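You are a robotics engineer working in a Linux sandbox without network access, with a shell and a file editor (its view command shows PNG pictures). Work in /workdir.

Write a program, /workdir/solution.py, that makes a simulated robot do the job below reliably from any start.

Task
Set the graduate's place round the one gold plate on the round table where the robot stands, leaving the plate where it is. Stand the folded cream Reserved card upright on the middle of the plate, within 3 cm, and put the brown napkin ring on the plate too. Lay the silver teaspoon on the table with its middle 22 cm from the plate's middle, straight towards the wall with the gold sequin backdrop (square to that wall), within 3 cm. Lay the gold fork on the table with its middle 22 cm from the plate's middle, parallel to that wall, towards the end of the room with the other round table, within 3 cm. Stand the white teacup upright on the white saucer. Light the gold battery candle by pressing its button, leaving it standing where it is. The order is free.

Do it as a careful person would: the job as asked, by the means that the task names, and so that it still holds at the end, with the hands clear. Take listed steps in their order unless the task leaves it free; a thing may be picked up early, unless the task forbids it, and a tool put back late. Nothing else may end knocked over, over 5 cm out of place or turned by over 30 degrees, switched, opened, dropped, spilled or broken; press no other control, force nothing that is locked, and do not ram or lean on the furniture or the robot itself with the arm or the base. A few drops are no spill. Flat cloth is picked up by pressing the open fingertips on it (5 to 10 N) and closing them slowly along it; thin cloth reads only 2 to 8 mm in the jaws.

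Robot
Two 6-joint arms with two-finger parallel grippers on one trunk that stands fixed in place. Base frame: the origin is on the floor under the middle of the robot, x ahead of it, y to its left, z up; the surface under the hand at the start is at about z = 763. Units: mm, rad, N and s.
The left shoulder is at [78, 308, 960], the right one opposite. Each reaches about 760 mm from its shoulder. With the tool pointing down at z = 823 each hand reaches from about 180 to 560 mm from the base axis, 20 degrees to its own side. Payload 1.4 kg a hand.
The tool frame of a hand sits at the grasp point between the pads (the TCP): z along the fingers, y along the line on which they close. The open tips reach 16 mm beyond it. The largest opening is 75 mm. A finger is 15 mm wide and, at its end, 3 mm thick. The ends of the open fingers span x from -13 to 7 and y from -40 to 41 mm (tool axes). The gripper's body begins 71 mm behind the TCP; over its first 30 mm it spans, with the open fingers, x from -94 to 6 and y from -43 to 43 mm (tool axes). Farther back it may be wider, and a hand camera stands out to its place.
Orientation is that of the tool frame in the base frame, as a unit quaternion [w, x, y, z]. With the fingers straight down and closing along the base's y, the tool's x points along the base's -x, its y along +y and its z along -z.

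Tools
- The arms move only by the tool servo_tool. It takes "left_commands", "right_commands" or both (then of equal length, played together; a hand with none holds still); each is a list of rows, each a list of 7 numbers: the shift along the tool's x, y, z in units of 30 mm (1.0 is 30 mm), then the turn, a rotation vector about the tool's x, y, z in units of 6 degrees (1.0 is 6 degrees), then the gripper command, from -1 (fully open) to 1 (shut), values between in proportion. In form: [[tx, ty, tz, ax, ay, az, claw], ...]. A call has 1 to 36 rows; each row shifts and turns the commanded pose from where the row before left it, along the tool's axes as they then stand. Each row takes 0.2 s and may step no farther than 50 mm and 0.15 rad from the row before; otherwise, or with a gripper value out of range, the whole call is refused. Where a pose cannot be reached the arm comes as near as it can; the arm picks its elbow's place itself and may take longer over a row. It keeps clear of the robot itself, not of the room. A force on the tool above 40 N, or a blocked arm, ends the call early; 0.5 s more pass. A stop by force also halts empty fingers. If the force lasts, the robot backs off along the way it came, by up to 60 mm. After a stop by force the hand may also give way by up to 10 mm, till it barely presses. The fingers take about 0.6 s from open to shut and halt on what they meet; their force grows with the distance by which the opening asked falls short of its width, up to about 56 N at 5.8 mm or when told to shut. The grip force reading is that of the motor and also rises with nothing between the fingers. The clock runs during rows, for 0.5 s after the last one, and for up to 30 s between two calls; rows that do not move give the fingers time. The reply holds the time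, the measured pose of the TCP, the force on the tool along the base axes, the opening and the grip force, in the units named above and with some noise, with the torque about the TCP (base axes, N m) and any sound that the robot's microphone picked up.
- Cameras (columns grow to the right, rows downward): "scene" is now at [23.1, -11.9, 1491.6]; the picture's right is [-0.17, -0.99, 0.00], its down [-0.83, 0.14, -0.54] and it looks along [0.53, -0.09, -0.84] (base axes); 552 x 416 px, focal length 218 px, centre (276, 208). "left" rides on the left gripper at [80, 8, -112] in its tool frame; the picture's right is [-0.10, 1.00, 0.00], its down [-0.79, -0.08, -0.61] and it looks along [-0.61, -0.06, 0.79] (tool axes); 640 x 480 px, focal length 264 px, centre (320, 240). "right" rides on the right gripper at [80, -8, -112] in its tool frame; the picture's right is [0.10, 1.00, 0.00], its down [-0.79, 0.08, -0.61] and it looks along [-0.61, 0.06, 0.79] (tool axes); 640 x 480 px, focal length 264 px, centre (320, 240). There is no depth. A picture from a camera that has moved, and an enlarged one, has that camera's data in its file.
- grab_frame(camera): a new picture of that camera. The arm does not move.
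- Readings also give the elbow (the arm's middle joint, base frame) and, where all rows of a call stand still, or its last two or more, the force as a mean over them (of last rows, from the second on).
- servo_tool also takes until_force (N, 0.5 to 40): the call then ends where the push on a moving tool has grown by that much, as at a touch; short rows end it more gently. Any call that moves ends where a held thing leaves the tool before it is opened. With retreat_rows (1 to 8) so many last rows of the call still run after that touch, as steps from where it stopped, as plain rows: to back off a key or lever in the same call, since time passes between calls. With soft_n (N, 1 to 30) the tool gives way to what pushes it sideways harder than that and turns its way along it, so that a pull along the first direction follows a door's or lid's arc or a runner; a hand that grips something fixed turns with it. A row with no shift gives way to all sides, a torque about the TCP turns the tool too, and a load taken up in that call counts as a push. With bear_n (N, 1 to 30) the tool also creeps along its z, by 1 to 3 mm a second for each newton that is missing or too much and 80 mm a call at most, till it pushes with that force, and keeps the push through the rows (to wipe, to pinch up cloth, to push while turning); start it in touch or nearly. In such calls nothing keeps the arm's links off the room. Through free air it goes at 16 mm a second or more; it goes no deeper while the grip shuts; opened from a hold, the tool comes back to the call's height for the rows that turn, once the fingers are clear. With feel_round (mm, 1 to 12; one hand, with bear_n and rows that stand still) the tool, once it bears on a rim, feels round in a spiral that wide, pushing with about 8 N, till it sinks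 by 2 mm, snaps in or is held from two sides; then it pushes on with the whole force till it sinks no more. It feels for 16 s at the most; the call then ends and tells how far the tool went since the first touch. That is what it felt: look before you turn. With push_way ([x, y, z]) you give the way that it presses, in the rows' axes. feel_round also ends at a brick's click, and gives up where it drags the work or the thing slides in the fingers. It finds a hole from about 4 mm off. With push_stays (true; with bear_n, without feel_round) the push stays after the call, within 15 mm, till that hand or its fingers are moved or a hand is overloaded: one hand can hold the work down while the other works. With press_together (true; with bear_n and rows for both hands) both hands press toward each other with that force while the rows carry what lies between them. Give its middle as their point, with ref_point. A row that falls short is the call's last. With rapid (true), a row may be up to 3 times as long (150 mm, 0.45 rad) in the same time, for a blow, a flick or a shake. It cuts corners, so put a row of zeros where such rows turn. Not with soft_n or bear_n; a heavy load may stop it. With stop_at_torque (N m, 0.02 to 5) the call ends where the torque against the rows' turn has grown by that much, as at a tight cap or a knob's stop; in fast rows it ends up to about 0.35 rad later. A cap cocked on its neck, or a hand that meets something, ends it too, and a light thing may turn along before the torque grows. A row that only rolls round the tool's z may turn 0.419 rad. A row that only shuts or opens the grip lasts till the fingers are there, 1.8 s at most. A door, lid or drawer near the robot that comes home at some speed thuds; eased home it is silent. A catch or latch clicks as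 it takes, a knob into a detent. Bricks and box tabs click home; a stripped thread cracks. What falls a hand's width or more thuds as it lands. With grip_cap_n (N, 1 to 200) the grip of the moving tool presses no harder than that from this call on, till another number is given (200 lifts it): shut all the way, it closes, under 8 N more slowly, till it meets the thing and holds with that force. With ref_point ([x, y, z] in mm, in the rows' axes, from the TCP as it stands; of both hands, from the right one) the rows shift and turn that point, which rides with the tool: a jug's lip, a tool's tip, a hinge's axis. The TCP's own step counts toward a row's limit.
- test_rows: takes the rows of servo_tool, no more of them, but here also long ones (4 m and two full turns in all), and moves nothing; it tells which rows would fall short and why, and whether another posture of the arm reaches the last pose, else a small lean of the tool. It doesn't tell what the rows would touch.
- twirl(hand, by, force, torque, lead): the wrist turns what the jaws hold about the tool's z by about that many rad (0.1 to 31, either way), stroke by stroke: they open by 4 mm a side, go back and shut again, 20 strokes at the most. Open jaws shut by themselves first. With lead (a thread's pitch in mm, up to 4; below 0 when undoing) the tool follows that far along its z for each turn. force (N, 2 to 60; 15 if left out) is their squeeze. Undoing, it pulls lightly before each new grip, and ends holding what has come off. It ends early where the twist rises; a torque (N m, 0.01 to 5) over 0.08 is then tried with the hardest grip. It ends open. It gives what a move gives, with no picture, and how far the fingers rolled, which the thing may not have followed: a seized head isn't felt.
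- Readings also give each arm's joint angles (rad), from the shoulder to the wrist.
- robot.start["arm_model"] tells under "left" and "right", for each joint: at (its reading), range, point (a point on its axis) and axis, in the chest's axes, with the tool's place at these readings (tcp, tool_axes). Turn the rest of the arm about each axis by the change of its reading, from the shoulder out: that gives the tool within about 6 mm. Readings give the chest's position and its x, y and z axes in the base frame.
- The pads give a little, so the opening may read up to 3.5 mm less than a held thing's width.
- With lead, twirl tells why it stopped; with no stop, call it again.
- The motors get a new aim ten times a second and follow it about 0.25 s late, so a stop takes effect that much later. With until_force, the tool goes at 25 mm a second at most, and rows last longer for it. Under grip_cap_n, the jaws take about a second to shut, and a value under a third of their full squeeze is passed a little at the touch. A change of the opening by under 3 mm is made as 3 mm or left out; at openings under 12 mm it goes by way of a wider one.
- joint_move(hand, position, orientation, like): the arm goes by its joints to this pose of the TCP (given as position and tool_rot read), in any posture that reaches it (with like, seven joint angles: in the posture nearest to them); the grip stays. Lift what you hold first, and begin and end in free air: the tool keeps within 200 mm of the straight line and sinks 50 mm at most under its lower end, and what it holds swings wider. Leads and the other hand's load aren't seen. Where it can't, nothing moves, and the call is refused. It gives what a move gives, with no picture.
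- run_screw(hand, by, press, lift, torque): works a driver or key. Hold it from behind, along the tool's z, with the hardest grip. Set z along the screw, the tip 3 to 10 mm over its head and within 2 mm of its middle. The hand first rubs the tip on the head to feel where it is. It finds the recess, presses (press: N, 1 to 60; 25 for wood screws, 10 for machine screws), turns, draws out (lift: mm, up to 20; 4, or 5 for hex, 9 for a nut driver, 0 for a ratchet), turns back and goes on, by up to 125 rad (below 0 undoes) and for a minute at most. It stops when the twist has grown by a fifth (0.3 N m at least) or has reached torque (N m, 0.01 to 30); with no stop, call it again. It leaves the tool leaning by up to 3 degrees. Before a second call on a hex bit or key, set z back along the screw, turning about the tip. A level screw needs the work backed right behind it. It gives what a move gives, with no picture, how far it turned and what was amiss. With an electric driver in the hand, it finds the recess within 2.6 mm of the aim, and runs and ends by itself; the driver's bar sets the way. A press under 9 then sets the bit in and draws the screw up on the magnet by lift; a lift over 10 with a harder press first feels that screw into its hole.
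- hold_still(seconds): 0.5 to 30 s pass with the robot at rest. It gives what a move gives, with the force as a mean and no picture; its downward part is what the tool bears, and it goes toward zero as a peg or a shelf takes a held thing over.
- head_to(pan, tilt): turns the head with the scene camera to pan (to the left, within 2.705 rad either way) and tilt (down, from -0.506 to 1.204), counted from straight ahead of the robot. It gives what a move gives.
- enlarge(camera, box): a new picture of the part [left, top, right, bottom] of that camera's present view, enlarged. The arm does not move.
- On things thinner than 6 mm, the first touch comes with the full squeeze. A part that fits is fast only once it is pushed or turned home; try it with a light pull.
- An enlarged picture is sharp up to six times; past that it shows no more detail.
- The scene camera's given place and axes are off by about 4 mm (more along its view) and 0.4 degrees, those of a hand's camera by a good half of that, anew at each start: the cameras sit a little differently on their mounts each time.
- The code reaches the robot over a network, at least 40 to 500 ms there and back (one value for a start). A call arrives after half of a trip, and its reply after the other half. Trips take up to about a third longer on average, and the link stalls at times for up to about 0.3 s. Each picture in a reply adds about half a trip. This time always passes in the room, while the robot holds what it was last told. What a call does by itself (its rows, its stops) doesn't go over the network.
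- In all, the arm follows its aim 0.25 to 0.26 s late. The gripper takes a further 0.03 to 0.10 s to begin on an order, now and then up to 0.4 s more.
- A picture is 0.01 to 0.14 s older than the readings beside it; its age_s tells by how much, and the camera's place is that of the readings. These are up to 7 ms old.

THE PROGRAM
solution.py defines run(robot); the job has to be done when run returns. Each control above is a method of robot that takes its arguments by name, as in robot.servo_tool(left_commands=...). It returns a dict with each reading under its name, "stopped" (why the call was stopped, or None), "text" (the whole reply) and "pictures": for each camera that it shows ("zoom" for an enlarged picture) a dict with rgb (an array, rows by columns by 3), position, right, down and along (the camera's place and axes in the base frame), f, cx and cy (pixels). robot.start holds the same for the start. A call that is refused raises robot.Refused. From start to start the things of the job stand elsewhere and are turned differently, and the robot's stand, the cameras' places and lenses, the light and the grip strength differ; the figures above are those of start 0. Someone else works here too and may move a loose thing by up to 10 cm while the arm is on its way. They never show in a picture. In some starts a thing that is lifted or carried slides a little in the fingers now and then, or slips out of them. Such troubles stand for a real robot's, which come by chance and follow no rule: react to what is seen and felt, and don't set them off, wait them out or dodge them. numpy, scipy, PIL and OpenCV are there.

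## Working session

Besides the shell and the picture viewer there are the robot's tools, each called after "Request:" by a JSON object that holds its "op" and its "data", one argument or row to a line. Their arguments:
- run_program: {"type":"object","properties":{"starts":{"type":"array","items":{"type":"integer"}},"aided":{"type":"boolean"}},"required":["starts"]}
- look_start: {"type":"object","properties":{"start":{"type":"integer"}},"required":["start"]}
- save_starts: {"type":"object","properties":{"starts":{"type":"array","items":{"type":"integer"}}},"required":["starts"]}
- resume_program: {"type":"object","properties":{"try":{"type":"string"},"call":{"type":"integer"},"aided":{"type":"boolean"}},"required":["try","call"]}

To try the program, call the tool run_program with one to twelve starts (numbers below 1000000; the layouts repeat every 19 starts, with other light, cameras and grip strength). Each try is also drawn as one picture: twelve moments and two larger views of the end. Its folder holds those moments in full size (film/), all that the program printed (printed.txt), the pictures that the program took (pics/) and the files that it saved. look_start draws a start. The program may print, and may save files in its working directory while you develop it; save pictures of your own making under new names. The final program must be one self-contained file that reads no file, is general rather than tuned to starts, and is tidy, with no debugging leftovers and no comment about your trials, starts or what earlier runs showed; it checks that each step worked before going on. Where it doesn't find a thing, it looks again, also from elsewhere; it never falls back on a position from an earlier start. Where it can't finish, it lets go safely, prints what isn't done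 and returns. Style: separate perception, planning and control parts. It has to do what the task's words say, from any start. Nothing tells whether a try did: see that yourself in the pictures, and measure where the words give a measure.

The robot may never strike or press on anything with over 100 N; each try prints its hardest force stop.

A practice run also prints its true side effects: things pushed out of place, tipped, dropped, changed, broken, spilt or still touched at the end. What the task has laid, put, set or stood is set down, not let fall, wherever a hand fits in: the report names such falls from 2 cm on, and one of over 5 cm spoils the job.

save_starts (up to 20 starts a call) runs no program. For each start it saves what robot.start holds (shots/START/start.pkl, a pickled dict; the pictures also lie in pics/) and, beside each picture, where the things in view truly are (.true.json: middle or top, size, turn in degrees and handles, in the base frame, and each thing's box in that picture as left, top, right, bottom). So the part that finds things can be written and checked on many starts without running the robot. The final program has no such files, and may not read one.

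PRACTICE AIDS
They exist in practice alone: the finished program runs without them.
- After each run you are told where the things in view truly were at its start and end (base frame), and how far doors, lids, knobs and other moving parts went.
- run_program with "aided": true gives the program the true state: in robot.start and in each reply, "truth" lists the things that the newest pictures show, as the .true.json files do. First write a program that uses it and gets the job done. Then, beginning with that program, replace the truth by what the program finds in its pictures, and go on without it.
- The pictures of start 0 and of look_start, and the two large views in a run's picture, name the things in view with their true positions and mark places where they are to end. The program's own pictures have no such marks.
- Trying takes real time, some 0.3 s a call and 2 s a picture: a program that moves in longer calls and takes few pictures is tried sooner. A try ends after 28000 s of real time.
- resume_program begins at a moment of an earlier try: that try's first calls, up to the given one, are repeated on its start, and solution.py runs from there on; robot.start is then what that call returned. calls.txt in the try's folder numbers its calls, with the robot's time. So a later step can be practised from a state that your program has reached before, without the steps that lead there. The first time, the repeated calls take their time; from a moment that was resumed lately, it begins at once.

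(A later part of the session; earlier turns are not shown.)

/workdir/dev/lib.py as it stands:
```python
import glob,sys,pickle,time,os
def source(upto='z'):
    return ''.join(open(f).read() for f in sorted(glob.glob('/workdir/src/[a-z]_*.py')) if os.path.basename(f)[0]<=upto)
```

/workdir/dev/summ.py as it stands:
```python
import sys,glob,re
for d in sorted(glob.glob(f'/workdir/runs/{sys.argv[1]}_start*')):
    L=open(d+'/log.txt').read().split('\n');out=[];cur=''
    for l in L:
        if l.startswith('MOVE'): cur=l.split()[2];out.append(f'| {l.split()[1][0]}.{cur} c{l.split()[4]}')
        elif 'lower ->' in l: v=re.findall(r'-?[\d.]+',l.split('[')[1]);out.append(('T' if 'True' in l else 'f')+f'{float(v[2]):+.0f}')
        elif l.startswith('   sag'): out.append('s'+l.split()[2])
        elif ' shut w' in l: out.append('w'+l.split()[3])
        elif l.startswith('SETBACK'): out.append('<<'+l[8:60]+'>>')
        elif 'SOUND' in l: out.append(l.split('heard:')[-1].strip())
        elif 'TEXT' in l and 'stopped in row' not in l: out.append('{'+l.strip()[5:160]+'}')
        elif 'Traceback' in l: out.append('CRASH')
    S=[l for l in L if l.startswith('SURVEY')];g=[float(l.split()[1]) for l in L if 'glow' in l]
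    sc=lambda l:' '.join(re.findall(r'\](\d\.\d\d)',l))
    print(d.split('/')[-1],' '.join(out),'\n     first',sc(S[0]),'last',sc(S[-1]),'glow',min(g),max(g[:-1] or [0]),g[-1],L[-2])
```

Request:
{"op": "run_program", "data": {
  "starts": [162,194,114,129,151,160,166,110,196,158,177,124]
}}

```text
start 162: the program ran to its end; ended at 333 s after 253 calls; force stops 0; side effects: none; picture: runs/031_start162/film.png
truly, at the start (base frame, mm): table card middle [509.0, 113.0, 791.0], turned 0.0 degrees; charger top [431.0, -106.0, 767.0], turned -135.0 degrees; teaspoon middle [417.0, -346.0, 770.0], turned 0.0 degrees; front round table top [1025.0, -106.0, 763.0], turned -135.0 degrees; fork middle [554.0, 307.0, 771.0], turned 0.0 degrees; napkin ring middle [728.0, 225.0, 777.0], turned -73.0 degrees; teacup middle [504.0, -541.0, 794.0], turned -149.0 degrees; gold candle button middle [632.0, -99.0, 858.0], slid to -0.0 (shut 0.0, open 2.0); charger plate middle [431.0, -106.0, 772.0], turned -135.0 degrees; battery candle middle [651.0, -99.0, 825.0], turned -90.0 degrees
truly, at the end (base frame, mm): table card middle [439.0, -99.0, 795.0], turned 71.0 degrees; charger top [431.0, -106.0, 767.0], turned -135.0 degrees; teaspoon middle [585.0, -261.0, 770.0], turned 20.0 degrees; fork middle [586.0, 50.0, 771.0], turned -30.0 degrees; napkin ring middle [371.0, -87.0, 781.0], turned -95.0 degrees; teacup middle [661.0, -449.0, 800.0], turned -152.0 degrees; saucer top [667.0, -445.0, 769.0], turned 61.0 degrees; gold candle button middle [632.0, -99.0, 858.0], slid to -0.0 (shut 0.0, open 2.0)
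truly, parts that move: gold candle button slides from 0 (shut) to 2 (open) mm: -0 at the start, -0 to 1 on the way, -0 at the end
Setback: the cup has been moved.
The place is set.

start 194: the program ran to its end; ended at 392 s after 244 calls; force stops 0; side effects: none; picture: runs/031_start194/film.png
truly, at the start (base frame, mm): table card middle [568.0, 87.0, 791.0], turned 0.0 degrees; charger top [431.0, -106.0, 767.0], turned -135.0 degrees; teaspoon middle [417.0, -346.0, 770.0], turned 0.0 degrees; front round table top [1025.0, -106.0, 763.0], turned -135.0 degrees; fork middle [496.0, 276.0, 771.0], turned 0.0 degrees; napkin ring middle [663.0, 202.0, 777.0], turned -163.0 degrees; teacup middle [494.0, -546.0, 794.0], turned 172.0 degrees; gold candle button middle [632.0, -99.0, 858.0], slid to -0.0 (shut 0.0, open 2.0); charger plate middle [431.0, -106.0, 772.0], turned -135.0 degrees; battery candle middle [651.0, -99.0, 825.0], turned -90.0 degrees; saucer middle [666.0, -397.0, 773.0], turned 146.0 degrees
truly, at the end (base frame, mm): table card middle [436.0, -102.0, 795.0], turned 50.0 degrees; charger top [431.0, -106.0, 767.0], turned -135.0 degrees; teaspoon middle [584.0, -261.0, 770.0], turned 20.0 degrees; front round table top [1025.0, -106.0, 763.0], turned -135.0 degrees; fork middle [587.0, 48.0, 771.0], turned -41.0 degrees; napkin ring middle [384.0, -65.0, 781.0], turned -167.0 degrees; teacup middle [661.0, -397.0, 800.0], turned 176.0 degrees; saucer top [666.0, -397.0, 769.0], turned 146.0 degrees; gold candle button middle [633.0, -98.0, 858.0], slid to -0.0 (shut 0.0, open 2.0)
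truly, parts that move: gold candle button slides from 0 (shut) to 2 (open) mm: -0 at the start, -0 to 0.5 on the way, -0 at the end
The place is set.

start 114: the program ran to its end; ended at 451 s after 264 calls; force stops 0; side effects: none; picture: runs/031_start114/film.png
truly, at the start (base frame, mm): table card middle [586.0, 103.0, 791.0], turned 0.0 degrees; charger top [431.0, -106.0, 767.0], turned -135.0 degrees; teaspoon middle [397.0, -424.0, 770.0], turned 0.0 degrees; front round table top [1025.0, -106.0, 763.0], turned -135.0 degrees; fork middle [478.0, 232.0, 771.0], turned 0.0 degrees; napkin ring middle [756.0, 261.0, 777.0], turned -44.0 degrees; teacup middle [495.0, -572.0, 794.0], turned 146.0 degrees; gold candle button middle [632.0, -99.0, 858.0], slid to -0.0 (shut 0.0, open 2.0); charger plate middle [431.0, -106.0, 772.0], turned -135.0 degrees; battery candle middle [651.0, -99.0, 825.0], turned -90.0 degrees; saucer middle [647.0, -384.0, 773.0], turned 137.0 degrees
truly, at the end (base frame, mm): table card middle [432.0, -111.0, 795.0], turned -110.0 degrees; charger top [431.0, -106.0, 767.0], turned -135.0 degrees; teaspoon middle [585.0, -263.0, 770.0], turned 20.0 degrees; front round table top [1025.0, -106.0, 763.0], turned -135.0 degrees; fork middle [589.0, 47.0, 771.0], turned -41.0 degrees; napkin ring middle [375.0, -85.0, 781.0], turned -39.0 degrees; teacup middle [641.0, -381.0, 800.0], turned 152.0 degrees; gold candle button middle [632.0, -99.0, 858.0], slid to -0.0 (shut 0.0, open 2.0)
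truly, parts that move: gold candle button slides from 0 (shut) to 2 (open) mm: -0 at the start, -0 to 0.7 on the way, -0 at the end
Setback: the ring is not where it was.
The place is set.

start 129: the program ran to its end; ended at 343 s after 271 calls; force stops 0; side effects: none; picture: runs/031_start129/film.png
truly, at the start (base frame, mm): table card middle [605.0, 108.0, 791.0], turned 0.0 degrees; charger top [431.0, -106.0, 767.0], turned -135.0 degrees; teaspoon middle [393.0, -421.0, 770.0], turned 0.0 degrees; front round table top [1025.0, -106.0, 763.0], turned -135.0 degrees; fork middle [507.0, 275.0, 771.0], turned 0.0 degrees; napkin ring middle [718.0, 245.0, 777.0], turned -54.0 degrees; teacup middle [507.0, -565.0, 794.0], turned -135.0 degrees; saucer top [617.0, -415.0, 769.0], turned -54.0 degrees; gold candle button middle [632.0, -99.0, 858.0], slid to -0.0 (shut 0.0, open 2.0); charger plate middle [431.0, -106.0, 772.0], turned -135.0 degrees; battery candle middle [651.0, -99.0, 825.0], turned -90.0 degrees
truly, at the end (base frame, mm): table card middle [437.0, -107.0, 795.0], turned 10.0 degrees; charger top [431.0, -106.0, 767.0], turned -135.0 degrees; teaspoon middle [589.0, -261.0, 770.0], turned 20.0 degrees; front round table top [1025.0, -106.0, 763.0], turned -135.0 degrees; fork middle [587.0, 49.0, 771.0], turned -40.0 degrees; napkin ring middle [426.0, -45.0, 781.0], turned -126.0 degrees; teacup middle [614.0, -421.0, 800.0], turned -135.0 degrees; gold candle button middle [632.0, -99.0, 858.0], slid to -0.0 (shut 0.0, open 2.0)
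truly, parts that move: gold candle button slides from 0 (shut) to 2 (open) mm: -0 at the start, -0 to 0.6 on the way, -0 at the end
Setback: the fork is not where it was.
The place is set.

start 151: the program ran to its end; ended at 422 s after 255 calls; force stops 0; side effects: none; picture: runs/031_start151/film.png
truly, at the start (base frame, mm): table card middle [554.0, 71.0, 791.0], turned 0.0 degrees; charger top [396.0, -141.0, 767.0], turned -135.0 degrees; teaspoon middle [369.0, -468.0, 770.0], turned 0.0 degrees; front round table top [990.0, -141.0, 763.0], turned -135.0 degrees; fork middle [437.0, 253.0, 771.0], turned 0.0 degrees; napkin ring middle [626.0, 146.0, 777.0], turned -62.0 degrees; teacup middle [472.0, -614.0, 794.0], turned -126.0 degrees; charger plate middle [396.0, -141.0, 772.0], turned -135.0 degrees; battery candle middle [615.0, -134.0, 825.0], turned -90.0 degrees; saucer middle [622.0, -481.0, 773.0], turned 34.0 degrees
truly, at the end (base frame, mm): table card middle [403.0, -134.0, 795.0], turned 61.0 degrees; charger top [396.0, -141.0, 767.0], turned -135.0 degrees; teaspoon middle [554.0, -295.0, 770.0], turned 19.0 degrees; fork middle [548.0, 16.0, 771.0], turned -30.0 degrees; napkin ring middle [336.0, -120.0, 781.0], turned -59.0 degrees; teacup middle [617.0, -488.0, 800.0], turned -128.0 degrees; gold candle button middle [596.0, -134.0, 858.0], slid to -0.0 (shut 0.0, open 2.0)
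truly, parts that move: gold candle button slides from 0 (shut) to 2 (open) mm: -0 at the start, -0 to 1.4 on the way, -0 at the end
Setback: the left hand does not see the plate.
The place is set.

start 160: the program ran to its end; ended at 408 s after 315 calls; force stops 0; side effects: none; picture: runs/031_start160/film.png
truly, at the start (base frame, mm): table card middle [438.0, 42.0, 791.0], turned 0.0 degrees; charger top [361.0, -177.0, 767.0], turned -135.0 degrees; teaspoon middle [346.0, -417.0, 770.0], turned 0.0 degrees; front round table top [955.0, -177.0, 763.0], turned -135.0 degrees; fork middle [447.0, 228.0, 771.0], turned 0.0 degrees; napkin ring middle [581.0, 186.0, 777.0], turned 84.0 degrees; teacup middle [419.0, -625.0, 794.0], turned -178.0 degrees; gold candle button middle [561.0, -170.0, 858.0], slid to -0.0 (shut 0.0, open 2.0); charger plate middle [361.0, -177.0, 772.0], turned -135.0 degrees; battery candle middle [580.0, -170.0, 825.0], turned -90.0 degrees; saucer middle [616.0, -511.0, 773.0], turned -43.0 degrees
truly, at the end (base frame, mm): table card middle [360.0, -178.0, 795.0], turned 70.0 degrees; charger top [361.0, -177.0, 767.0], turned -135.0 degrees; teaspoon middle [517.0, -331.0, 770.0], turned 20.0 degrees; front round table top [955.0, -177.0, 763.0], turned -135.0 degrees; fork middle [519.0, -23.0, 771.0], turned -31.0 degrees; napkin ring middle [313.0, -136.0, 781.0], turned 76.0 degrees; teacup middle [607.0, -510.0, 800.0], turned 176.0 degrees; saucer top [616.0, -511.0, 769.0], turned -43.0 degrees; gold candle button middle [561.0, -170.0, 858.0], slid to -0.0 (shut 0.0, open 2.0)
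truly, parts that move: gold candle button slides from 0 (shut) to 2 (open) mm: -0 at the start, -0 to 1.4 on the way, -0 at the end
Setback: the right arm was stopped: stopped in row 13 (right hand): the held thing left the tool; the commanded pose is now the measured one.
Setback: the right arm was stopped: stopped in row 1 (right hand): the held thing left the tool; the commanded pose is now the measured one.
Setback: the ring is not where it was.
The place is set.

start 166: the program ran to its end; ended at 369 s after 240 calls; force stops 0; side effects: none; picture: runs/031_start166/film.png
truly, at the start (base frame, mm): table card middle [539.0, 83.0, 791.0], turned 0.0 degrees; charger top [431.0, -177.0, 767.0], turned -135.0 degrees; teaspoon middle [374.0, -456.0, 770.0], turned 0.0 degrees; front round table top [1025.0, -177.0, 763.0], turned -135.0 degrees; fork middle [461.0, 245.0, 771.0], turned 0.0 degrees; napkin ring middle [699.0, 110.0, 777.0], turned -7.0 degrees; teacup middle [476.0, -621.0, 794.0], turned -88.0 degrees; gold candle button middle [632.0, -170.0, 858.0], slid to -0.0 (shut 0.0, open 2.0); charger plate middle [431.0, -177.0, 772.0], turned -135.0 degrees; battery candle middle [651.0, -170.0, 825.0], turned -90.0 degrees; saucer middle [661.0, -445.0, 773.0], turned -151.0 degrees
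truly, at the end (base frame, mm): table card middle [437.0, -168.0, 795.0], turned 71.0 degrees; charger top [431.0, -177.0, 767.0], turned -135.0 degrees; teaspoon middle [588.0, -332.0, 770.0], turned 19.0 degrees; front round table top [1025.0, -177.0, 763.0], turned -135.0 degrees; fork middle [589.0, -22.0, 771.0], turned -41.0 degrees; napkin ring middle [370.0, -156.0, 781.0], turned -9.0 degrees; teacup middle [666.0, -456.0, 800.0], turned -86.0 degrees; saucer top [661.0, -445.0, 769.0], turned -151.0 degrees; gold candle button middle [632.0, -170.0, 858.0], slid to -0.0 (shut 0.0, open 2.0)
truly, parts that move: gold candle button slides from 0 (shut) to 2 (open) mm: -0 at the start, -0 to 0.9 on the way, -0 at the end
The place is set.

start 110: the program ran to its end; ended at 351 s after 257 calls; force stops 0; side effects: none; picture: runs/031_start110/film.png
truly, at the start (base frame, mm): table card middle [605.0, 108.0, 791.0], turned 0.0 degrees; charger top [431.0, -106.0, 767.0], turned -135.0 degrees; teaspoon middle [393.0, -421.0, 770.0], turned 0.0 degrees; front round table top [1025.0, -106.0, 763.0], turned -135.0 degrees; fork middle [507.0, 275.0, 771.0], turned 0.0 degrees; napkin ring middle [718.0, 245.0, 777.0], turned -54.0 degrees; teacup middle [507.0, -565.0, 794.0], turned -135.0 degrees; gold candle button middle [632.0, -99.0, 858.0], slid to -0.0 (shut 0.0, open 2.0); charger plate middle [431.0, -106.0, 772.0], turned -135.0 degrees; battery candle middle [651.0, -99.0, 825.0], turned -90.0 degrees; saucer middle [617.0, -415.0, 773.0], turned -54.0 degrees
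truly, at the end (base frame, mm): table card middle [435.0, -105.0, 795.0], turned 10.0 degrees; charger top [431.0, -106.0, 767.0], turned -135.0 degrees; teaspoon middle [588.0, -261.0, 770.0], turned 20.0 degrees; front round table top [1025.0, -106.0, 763.0], turned -135.0 degrees; fork middle [589.0, 49.0, 771.0], turned -40.0 degrees; napkin ring middle [420.0, -43.0, 781.0], turned -97.0 degrees; teacup middle [611.0, -420.0, 800.0], turned -138.0 degrees; gold candle button middle [633.0, -98.0, 858.0], slid to -0.0 (shut 0.0, open 2.0)
truly, parts that move: gold candle button slides from 0 (shut) to 2 (open) mm: -0 at the start, -0 to 1.2 on the way, -0 at the end
Setback: the ring is not where it was.
The place is set.

start 196: the program ran to its end; ended at 332 s after 244 calls; force stops 0; side effects: none; picture: runs/031_start196/film.png
truly, at the start (base frame, mm): table card middle [577.0, 76.0, 791.0], turned 0.0 degrees; charger top [396.0, -141.0, 767.0], turned -135.0 degrees; teaspoon middle [382.0, -382.0, 770.0], turned 0.0 degrees; front round table top [990.0, -141.0, 763.0], turned -135.0 degrees; fork middle [469.0, 257.0, 771.0], turned 0.0 degrees; napkin ring middle [616.0, 221.0, 777.0], turned 1.0 degrees; teacup middle [495.0, -616.0, 794.0], turned -8.0 degrees; gold candle button middle [596.0, -134.0, 858.0], slid to -0.0 (shut 0.0, open 2.0); charger plate middle [396.0, -141.0, 772.0], turned -135.0 degrees; battery candle middle [615.0, -134.0, 825.0], turned -90.0 degrees
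truly, at the end (base frame, mm): table card middle [397.0, -144.0, 795.0], turned -110.0 degrees; charger top [396.0, -141.0, 767.0], turned -135.0 degrees; teaspoon middle [550.0, -298.0, 770.0], turned 20.0 degrees; front round table top [990.0, -141.0, 763.0], turned -135.0 degrees; fork middle [556.0, 12.0, 771.0], turned -31.0 degrees; napkin ring middle [336.0, -119.0, 781.0], turned 2.0 degrees; teacup middle [663.0, -408.0, 800.0], turned -7.0 degrees; saucer top [643.0, -406.0, 769.0], turned -41.0 degrees; gold candle button middle [596.0, -134.0, 858.0], slid to -0.0 (shut 0.0, open 2.0)
truly, parts that move: gold candle button slides from 0 (shut) to 2 (open) mm: -0 at the start, -0 to 1.5 on the way, -0 at the end
The place is set.

start 158: the program ran to its end; ended at 363 s after 245 calls; force stops 0; side effects: none; picture: runs/031_start158/film.png
truly, at the start (base frame, mm): table card middle [577.0, 76.0, 791.0], turned 0.0 degrees; charger top [396.0, -141.0, 767.0], turned -135.0 degrees; teaspoon middle [382.0, -382.0, 770.0], turned 0.0 degrees; front round table top [990.0, -141.0, 763.0], turned -135.0 degrees; fork middle [469.0, 257.0, 771.0], turned 0.0 degrees; napkin ring middle [616.0, 221.0, 777.0], turned 1.0 degrees; teacup middle [495.0, -616.0, 794.0], turned -8.0 degrees; gold candle button middle [596.0, -134.0, 858.0], slid to -0.0 (shut 0.0, open 2.0); charger plate middle [396.0, -141.0, 772.0], turned -135.0 degrees; battery candle middle [615.0, -134.0, 825.0], turned -90.0 degrees
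truly, at the end (base frame, mm): table card middle [399.0, -141.0, 795.0], turned -110.0 degrees; charger top [396.0, -141.0, 767.0], turned -135.0 degrees; teaspoon middle [554.0, -295.0, 770.0], turned 18.0 degrees; front round table top [990.0, -141.0, 763.0], turned -135.0 degrees; fork middle [550.0, 16.0, 771.0], turned -30.0 degrees; napkin ring middle [335.0, -119.0, 781.0], turned 1.0 degrees; teacup middle [660.0, -406.0, 800.0], turned -10.0 degrees; gold candle button middle [596.0, -134.0, 858.0], slid to -0.0 (shut 0.0, open 2.0)
truly, parts that move: gold candle button slides from 0 (shut) to 2 (open) mm: -0 at the start, -0 to 1.8 on the way, -0 at the end
The place is set.

start 177: the program ran to its end; ended at 395 s after 265 calls; force stops 0; side effects: none; picture: runs/031_start177/film.png
truly, at the start (base frame, mm): table card middle [577.0, 76.0, 791.0], turned 0.0 degrees; charger top [396.0, -141.0, 767.0], turned -135.0 degrees; teaspoon middle [382.0, -382.0, 770.0], turned 0.0 degrees; front round table top [990.0, -141.0, 763.0], turned -135.0 degrees; fork middle [469.0, 257.0, 771.0], turned 0.0 degrees; napkin ring middle [616.0, 221.0, 777.0], turned 1.0 degrees; teacup middle [495.0, -616.0, 794.0], turned -8.0 degrees; gold candle button middle [596.0, -134.0, 858.0], slid to -0.0 (shut 0.0, open 2.0); charger plate middle [396.0, -141.0, 772.0], turned -135.0 degrees; battery candle middle [615.0, -134.0, 825.0], turned -90.0 degrees; saucer middle [643.0, -406.0, 773.0], turned -40.0 degrees
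truly, at the end (base frame, mm): table card middle [393.0, -143.0, 795.0], turned -112.0 degrees; charger top [396.0, -141.0, 767.0], turned -135.0 degrees; teaspoon middle [550.0, -296.0, 770.0], turned 19.0 degrees; fork middle [553.0, 13.0, 771.0], turned -31.0 degrees; napkin ring middle [335.0, -119.0, 781.0], turned -7.0 degrees; teacup middle [661.0, -411.0, 800.0], turned -10.0 degrees; saucer top [644.0, -406.0, 769.0], turned -41.0 degrees; gold candle button middle [597.0, -134.0, 858.0], slid to -0.0 (shut 0.0, open 2.0)
truly, parts that move: gold candle button slides from 0 (shut) to 2 (open) mm: -0 at the start, -0 to 1.4 on the way, -0 at the end
Setback: the ring is not where it was.
The place is set.

start 124: the program ran to its end; ended at 379 s after 241 calls; force stops 0; side effects: none; picture: runs/031_start124/film.png
truly, at the start (base frame, mm): table card middle [509.0, 113.0, 791.0], turned 0.0 degrees; charger top [431.0, -106.0, 767.0], turned -135.0 degrees; teaspoon middle [417.0, -346.0, 770.0], turned 0.0 degrees; front round table top [1025.0, -106.0, 763.0], turned -135.0 degrees; fork middle [554.0, 307.0, 771.0], turned 0.0 degrees; napkin ring middle [728.0, 225.0, 777.0], turned -73.0 degrees; teacup middle [504.0, -541.0, 794.0], turned -149.0 degrees; saucer top [667.0, -445.0, 769.0], turned 61.0 degrees; gold candle button middle [632.0, -99.0, 858.0], slid to -0.0 (shut 0.0, open 2.0); charger plate middle [431.0, -106.0, 772.0], turned -135.0 degrees; battery candle middle [651.0, -99.0, 825.0], turned -90.0 degrees
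truly, at the end (base frame, mm): table card middle [434.0, -103.0, 795.0], turned 69.0 degrees; charger top [431.0, -106.0, 767.0], turned -135.0 degrees; teaspoon middle [587.0, -261.0, 770.0], turned 20.0 degrees; fork middle [588.0, 47.0, 771.0], turned -30.0 degrees; napkin ring middle [374.0, -87.0, 781.0], turned -96.0 degrees; teacup middle [662.0, -449.0, 800.0], turned -153.0 degrees; saucer top [667.0, -445.0, 769.0], turned 61.0 degrees; gold candle button middle [632.0, -98.0, 858.0], slid to -0.0 (shut 0.0, open 2.0)
truly, parts that move: gold candle button slides from 0 (shut) to 2 (open) mm: -0 at the start, -0 to 1.2 on the way, -0 at the end
The place is set.
```

```bash
cd /workdir/dev; python3 summ.py 031; grep -n "look\|SETBACK" ../runs/031_start151/log.txt | head -12
```

```text
031_start110 | l.card c1.7 f-2 w18.5 s0 T-4 | l.ring c2.2 <<the ring is not where it was>> | l.ring c1.2 f-4 w45.5 s0 f-4 | l.fork c0.5 T-1 w9.1 T-0 | r.spoon c0.2 T-2 w5.2 f-4 | r.cup c0.0 f-1 w4.5 s0 T+1 click T-1 
     first 0.75 0.82 0.75 0.85 0.89 0.70 0.71 0.61 last 0.75 0.53 0.55 0.90 0.66 0.68 0.55 0.62 glow -0.21 -0.2 0.39 real 446 s
031_start114 | l.card c1.6 f+1 w17.1 s0 T-2 | l.ring c3.6 <<the ring is not where it was>> | l.ring c1.1 f-4 w44.5 s0 f-5 | l.fork c0.5 T-0 w9.0 T+1 | r.spoon c0.2 T-2 w5.3 f-4 | r.cup c0.2 f+0 w4.5 s4 T+2 click T-1 
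     first 0.76 0.83 0.68 0.85 0.88 0.71 0.71 0.59 last 0.76 0.51 0.58 0.90 0.58 0.68 0.52 0.57 glow -0.21 -0.2 0.43 real 538 s
031_start124 | r.card c1.0 f-0 w13.8 s2 T-0 | l.ring c1.5 f+0 w44.9 s0 T-1 | l.fork c0.4 T+0 w9.2 T+1 | r.spoon c0.2 T-3 w5.3 f-4 | r.cup c0.4 f+0 w4.4 s2 T+3 click T-1 
     first 0.75 0.83 0.73 0.88 0.90 0.71 0.69 0.57 last 0.75 0.53 0.23 0.89 0.61 0.69 0.58 0.57 glow -0.21 -0.18 0.42 real 455 s
031_start129 | l.card c1.7 f-0 w18.3 s0 T-4 | l.ring c1.9 f-1 w45.1 s0 T-1 | l.fork c0.5 <<the fork is not where it was>> | l.fork c0.4 T+2 w8.8 T+2 | r.spoon c0.2 T-2 w5.3 T-3 | r.cup c0.0 f+0 w4.8 s2 T+2 click T+2 
     first 0.71 0.82 0.72 0.86 0.87 0.70 0.67 0.53 last 0.71 0.51 0.53 0.90 0.55 0.68 0.52 0.56 glow -0.2 -0.19 0.45 real 442 s
031_start151 <<the left hand does not see the plate>> | r.card c1.5 f-1 w16.2 s0 T-4 | l.ring c0.7 f-2 w44.7 s0 f-4 | l.fork c0.4 T+1 w9.0 T-0 | r.spoon c0.1 T-4 w5.1 f-4 | r.cup c0.2 f+0 w4.8 s2 T+1 click T-2 
     first 0.71 0.83 0.76 0.88 0.89 0.72 0.68 0.62 last 0.71 0.46 0.32 0.92 0.55 0.68 0.50 0.54 glow -0.18 -0.16 0.39 real 485 s
031_start158 | l.card c1.7 f+0 w16.3 s0 T+0 | l.ring c0.4 f-5 w44.8 s0 f-4 | l.fork c0.4 T+3 w8.7 T-0 | r.spoon c0.1 T-2 w4.9 T-2 | r.cup c0.3 f+0 w4.0 s2 T+1 click T-0 
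     first 0.70 0.83 0.76 0.86 0.87 0.69 0.68 0.54 last 0.70 0.51 0.31 0.90 0.48 0.64 0.46 0.52 glow -0.2 -0.18 0.38 real 443 s
031_start160 | r.card c0.4 f-2 w17.4 s0 <<the right arm was stopped: stopped in row 13 (right >> | r.card c0.0 f+0 w13.9 <<the right arm was stopped: stopped in row 1 (right h>> | r.card c0.0 f+1 w14.6 s0 T-0 | l.ring c1.1 <<the ring is not where it was>> | l.ring c1.2 f+0 w45.3 s0 T-3 | l.fork c0.4 T-1 w9.0 T-1 | r.spoon c0.1 T-4 w5.3 f-4 | r.cup c0.3 f-1 w5.0 s0 T-0 click T-0 
     first 0.74 0.86 0.85 0.91 0.89 0.73 0.67 0.59 last 0.74 0.54 0.37 0.86 0.55 0.60 0.52 0.62 glow -0.21 -0.19 0.38 real 515 s
031_start162 | r.card c1.0 f+0 w16.1 s0 T-2 | l.ring c1.4 f+1 w44.2 s0 T-1 | l.fork c0.4 T+0 w9.0 T-1 | r.spoon c0.2 T-2 w5.1 f-4 | r.cup c0.4 <<the cup has been moved>> | r.cup c0.4 f-3 w4.6 s2 T+2 click T-1 
     first 0.76 0.82 0.77 0.86 0.88 0.63 0.66 0.61 last 0.76 0.51 0.27 0.86 0.67 0.64 0.51 0.63 glow -0.2 -0.19 0.16 real 453 s
031_start166 | r.card c1.3 f-1 w19.0 s0 f-5 | l.ring c1.3 f-2 w44.7 s0 T+0 | l.fork c0.7 T-1 w8.8 T-0 | r.spoon c0.1 T-4 w5.2 T-2 | r.cup c0.3 f-1 w4.8 s4 T+3 click T+0 
     first 0.79 0.85 0.83 0.89 0.91 0.75 0.68 0.57 last 0.79 0.52 0.25 0.94 0.68 0.64 0.48 0.57 glow -0.2 -0.19 0.43 real 439 s
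031_start177 | l.card c1.7 f-3 w18.9 s0 T-2 | l.ring c0.9 <<the ring is not where it was>> | l.ring c1.0 f+1 w44.2 s2 T+1 | l.fork c0.4 T+0 w8.7 T-2 | r.spoon c0.1 T-2 w5.1 T-3 | r.cup c0.3 f-1 w4.8 s0 T-1 click T-2 
     first 0.82 0.85 0.78 0.86 0.89 0.73 0.61 0.58 last 0.82 0.51 0.48 0.88 0.60 0.62 0.42 0.52 glow -0.21 -0.19 0.48 real 489 s
031_start194 | r.card c1.5 f+1 w13.9 s2 T+4 | l.ring c1.0 f-2 w44.4 s0 T-2 | l.fork c0.5 T+0 w8.6 T+1 | r.spoon c0.2 T-2 w5.0 T-3 | r.cup c0.4 f-1 w3.6 s4 T+2 click T+0 
     first 0.79 0.84 0.80 0.87 0.91 0.72 0.67 0.61 last 0.79 0.52 0.37 0.91 0.73 0.61 0.53 0.66 glow -0.21 -0.2 0.26 real 468 s
031_start196 | l.card c1.7 f+0 w14.4 s0 T+2 | l.ring c0.4 f+1 w45.0 s2 T-1 | l.fork c0.4 T-1 w9.0 T-1 | r.spoon c0.1 T-1 w5.0 T-2 | r.cup c0.3 f-2 w4.2 s4 T+0 click T+0 
     first 0.64 0.82 0.77 0.88 0.85 0.70 0.68 0.56 last 0.64 0.49 0.36 0.89 0.60 0.66 0.47 0.57 glow -0.2 -0.18 0.38 real 406 s
16:   look 34 innov [  0.2   1.7  -0.8 -17.4   5.7  -1.6] plate:0.38[-1.3  2.2] saucer:0.24[ 2.3 -2.7]
18:   look 37 innov [-0.5  0.2  0.1  3.1 -3.2 -1.3] plate:0.00[-0.9  0.3] candle:0.35[ 0.4 -0.7]
24:   look 44 innov [  1.5   7.1  -5.2 -44.4 -20.8 -34.4] candle:0.30[14.   4.1]
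26:   look 47 innov [-0.   0.  -0.   0.  -0.1 -0. ] 
27:SETBACK the left hand does not see the plate
33:   look 54 innov [-1.3 -2.9  6.4 49.1 12.7 -1.6] plate:0.34[-3.2 -0.1] candle:0.30[-17.2 -22.8]
35:   look 57 innov [ 0.  -0.8 -1.6 -9.2 32.7 34. ] plate:0.00[ 1.  -0.6]
43:   look 65 innov [-1.3  0.9  0.1  6.7 -4.  -6.7] candle:0.72[0.6 0.7] ring:0.91[-0.3 -0.7] card:0.74[-2.5 -0.9]
45:   look 68 innov [-0.   0.  -0.4  0.5  1.3  0.7] plate:0.00[ 0.3 -0.8] candle:0.36[-1.6  1.5] ring:0.88[ 0.1 -0.8] card:0.78[-0.2  0.9]
55:   look 79 innov [-0.3  0.1  0.1  0.6 -1.1 -2.1] plate:0.00[-0.3  0.1] candle:0.59[ 0.6 -0.1]
78:   look 102 innov [ -0.5  -0.4   3.7   3.6 -11.7  10.5] plate:0.00[-0.8  0.4] candle:0.53[0.4 2.2] ring:0.89[1.6 1. ]
80:   look 105 innov [-0.1 -0.2 -0.2  0.9 -1.5  2.6] candle:0.57[0.7 0.7] ring:0.92[-0.2  0.9]
```

View /workdir/runs/031_start160/film.png

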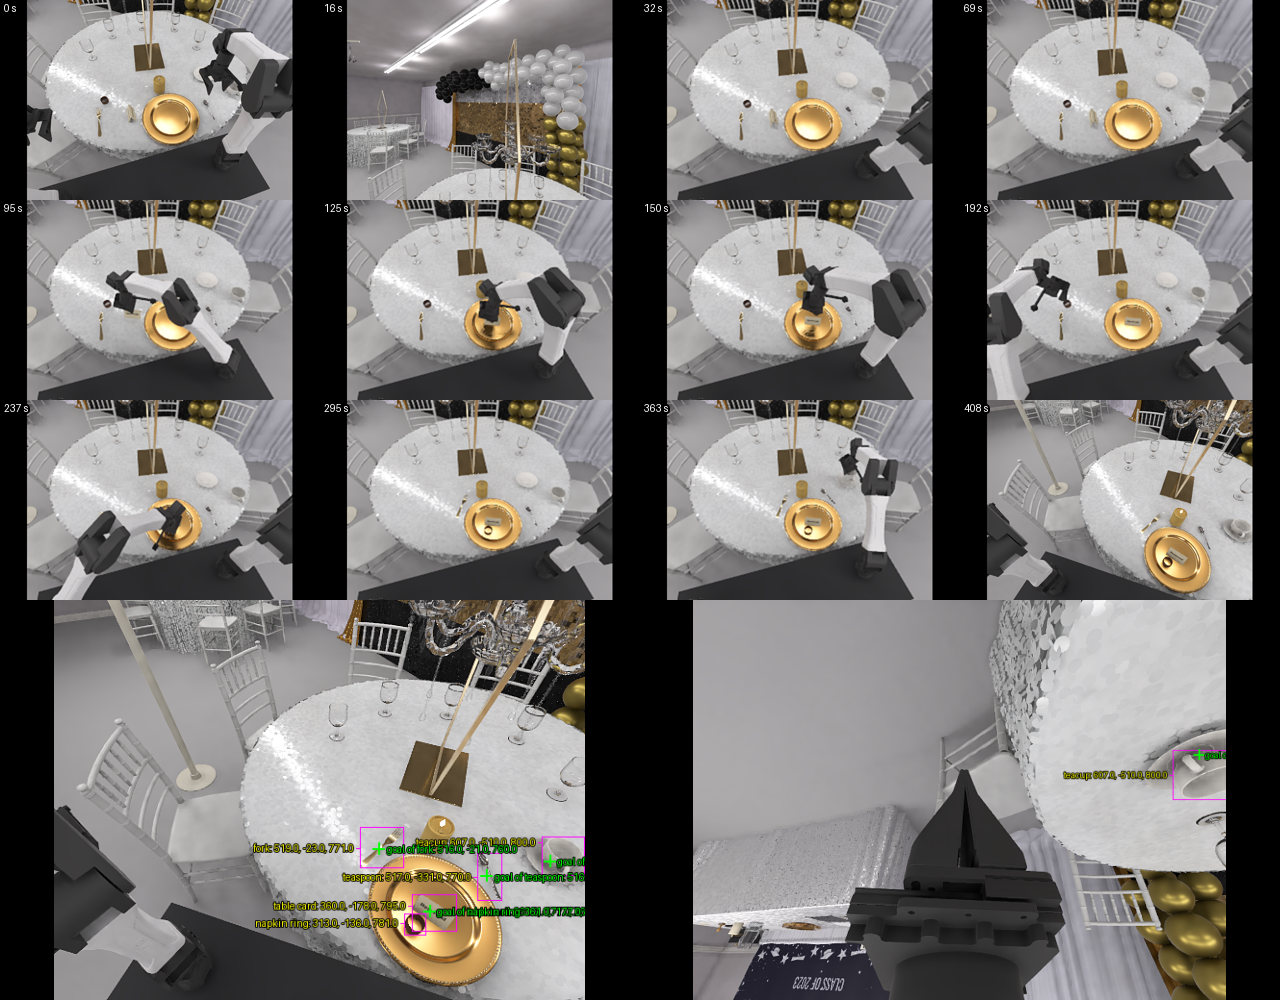

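```bash
cd /workdir/dev; cat showlook.py; python3 showlook.py ../runs/031_start151 44 47 54 57; sed -n 19,37p ../runs/031_start151/log.txt
```

```text
# showlook.py RUN n n n ... : overlays of hand looks (green: before, red: after)
from lib import *
exec(source('h'))
import vis
run=sys.argv[1];recs,pics=pickle.load(open(f'/workdir/runs/{run}/looks.pkl','rb'))
def pic(n):
    p=dict(pics[n]);p['rgb']=cv2.imdecode(p['png'],1);return p
ims=[]
for n in map(int,sys.argv[2:]):
    p=pic(n);r=[r for r in recs if r['n']==n]
    if not r: ims.append(p['rgb']);continue
    r=r[0];eye=HandEye(Linkage(1 if r['hand']=='left' else -1));eye.mounts=[r['mount']]
    reading=Pose(r['tip'],r['axes']);v=eye.view(p,reading,min(r['opening'],73.9),r['held'])
    im=vis.overlay(globals(),p['rgb'],v,v.camera.moved(r['e0'],r['tip']),[Thing(*t) for t in r['things']],(0,255,0))
    im=vis.overlay(globals(),p['rgb'],v,v.camera.moved(r['e1'],r['tip']),[Thing(*t) for t in r['seen']],(255,0,0),im)
    cv2.putText(im,str(n),(4,470),0,.6,(255,255,0));ims.append(im)
vis.grid(ims,min(3,len(ims)) if len(ims)!=4 else 2)
    38 r at [ 150. -550.  986.  -68.   15.   -0.] miss [-0.1 -0.2  1.4] lead [-0.2 -0.9  0.2 -0.4] m 0.39 w 75.0
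SURVEY 40 plate[ 387 -131   -6]0.71 candle[ 604 -126 -178]0.83 saucer[ 608 -469    9]0.76 card[546  79   0]0.88 ring[618 154 -23]0.89 fork[431 262   0]0.72 cup[ 465 -590 -128]0.68 spoon[ 357 -455    0]0.62
   glow -0.18
LIT 41 False
    42 l at [330. -62. 962. -53.  14.   0.] miss [-2.8 -2.1 -0.9] lead [ 0.1  0.1  0.3 -0.3] m 0.17 w 75.0
   look 44 innov [  1.5   7.1  -5.2 -44.4 -20.8 -34.4] candle:0.30[14.   4.1]
    45 l at [ 374. -112.  905.  -53.   25.   -0.] miss [-0.5  3.3 -7.7] lead [ 0.1 -0.4 -1.3  0.6] m 0.25 w 75.0
   look 47 innov [-0.   0.  -0.   0.  -0.1 -0. ] 
SETBACK the left hand does not see the plate
    48 l at [148. 550. 991.  68.  15.   0.] miss [-2.1 -0.2  5.5] lead [-0.1 -0.1  0.2  0.1] m 0.36 w 75.0
SURVEY 50 plate[ 387 -131   -6]0.71 candle[ 604 -126 -178]0.83 saucer[ 608 -469    9]0.76 card[546  79   0]0.88 ring[618 154 -23]0.89 fork[431 262   0]0.72 cup[ 465 -590 -128]0.68 spoon[ 357 -455    0]0.62
   glow -0.17
LIT 51 False
    52 l at [332. -62. 962. -53.  14.   0.] miss [-0.8 -2.5 -0.5] lead [-0.2  0.1  0.3 -0.1] m 0.17 w 75.0
   look 54 innov [-1.3 -2.9  6.4 49.1 12.7 -1.6] plate:0.34[-3.2 -0.1] candle:0.30[-17.2 -22.8]
    55 l at [ 374. -115.  907.  -53.   24.   -0.] miss [-1.1  0.2 -5.6] lead [-0.3 -1.2  0.8 -0.6] m 0.26 w 75.0
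   look 57 innov [ 0.  -0.8 -1.6 -9.2 32.7 34. ] plate:0.00[ 1.  -0.6]
    58 l at [148. 547. 986.  68.  15.   0.] miss [-2.  -3.4  0.8] lead [ 0.1  0.  -0.1  0.3] m 0.39 w 75.0
SURVEY 60 plate[ 387 -131   -6]0.71 candle[ 604 -126 -178]0.83 saucer[ 608 -469    9]0.76 card[546  79   0]0.88 ring[618 154 -23]0.89 fork[431 262   0]0.72 cup[ 465 -590 -128]0.68 spoon[ 357 -455    0]0.62
```

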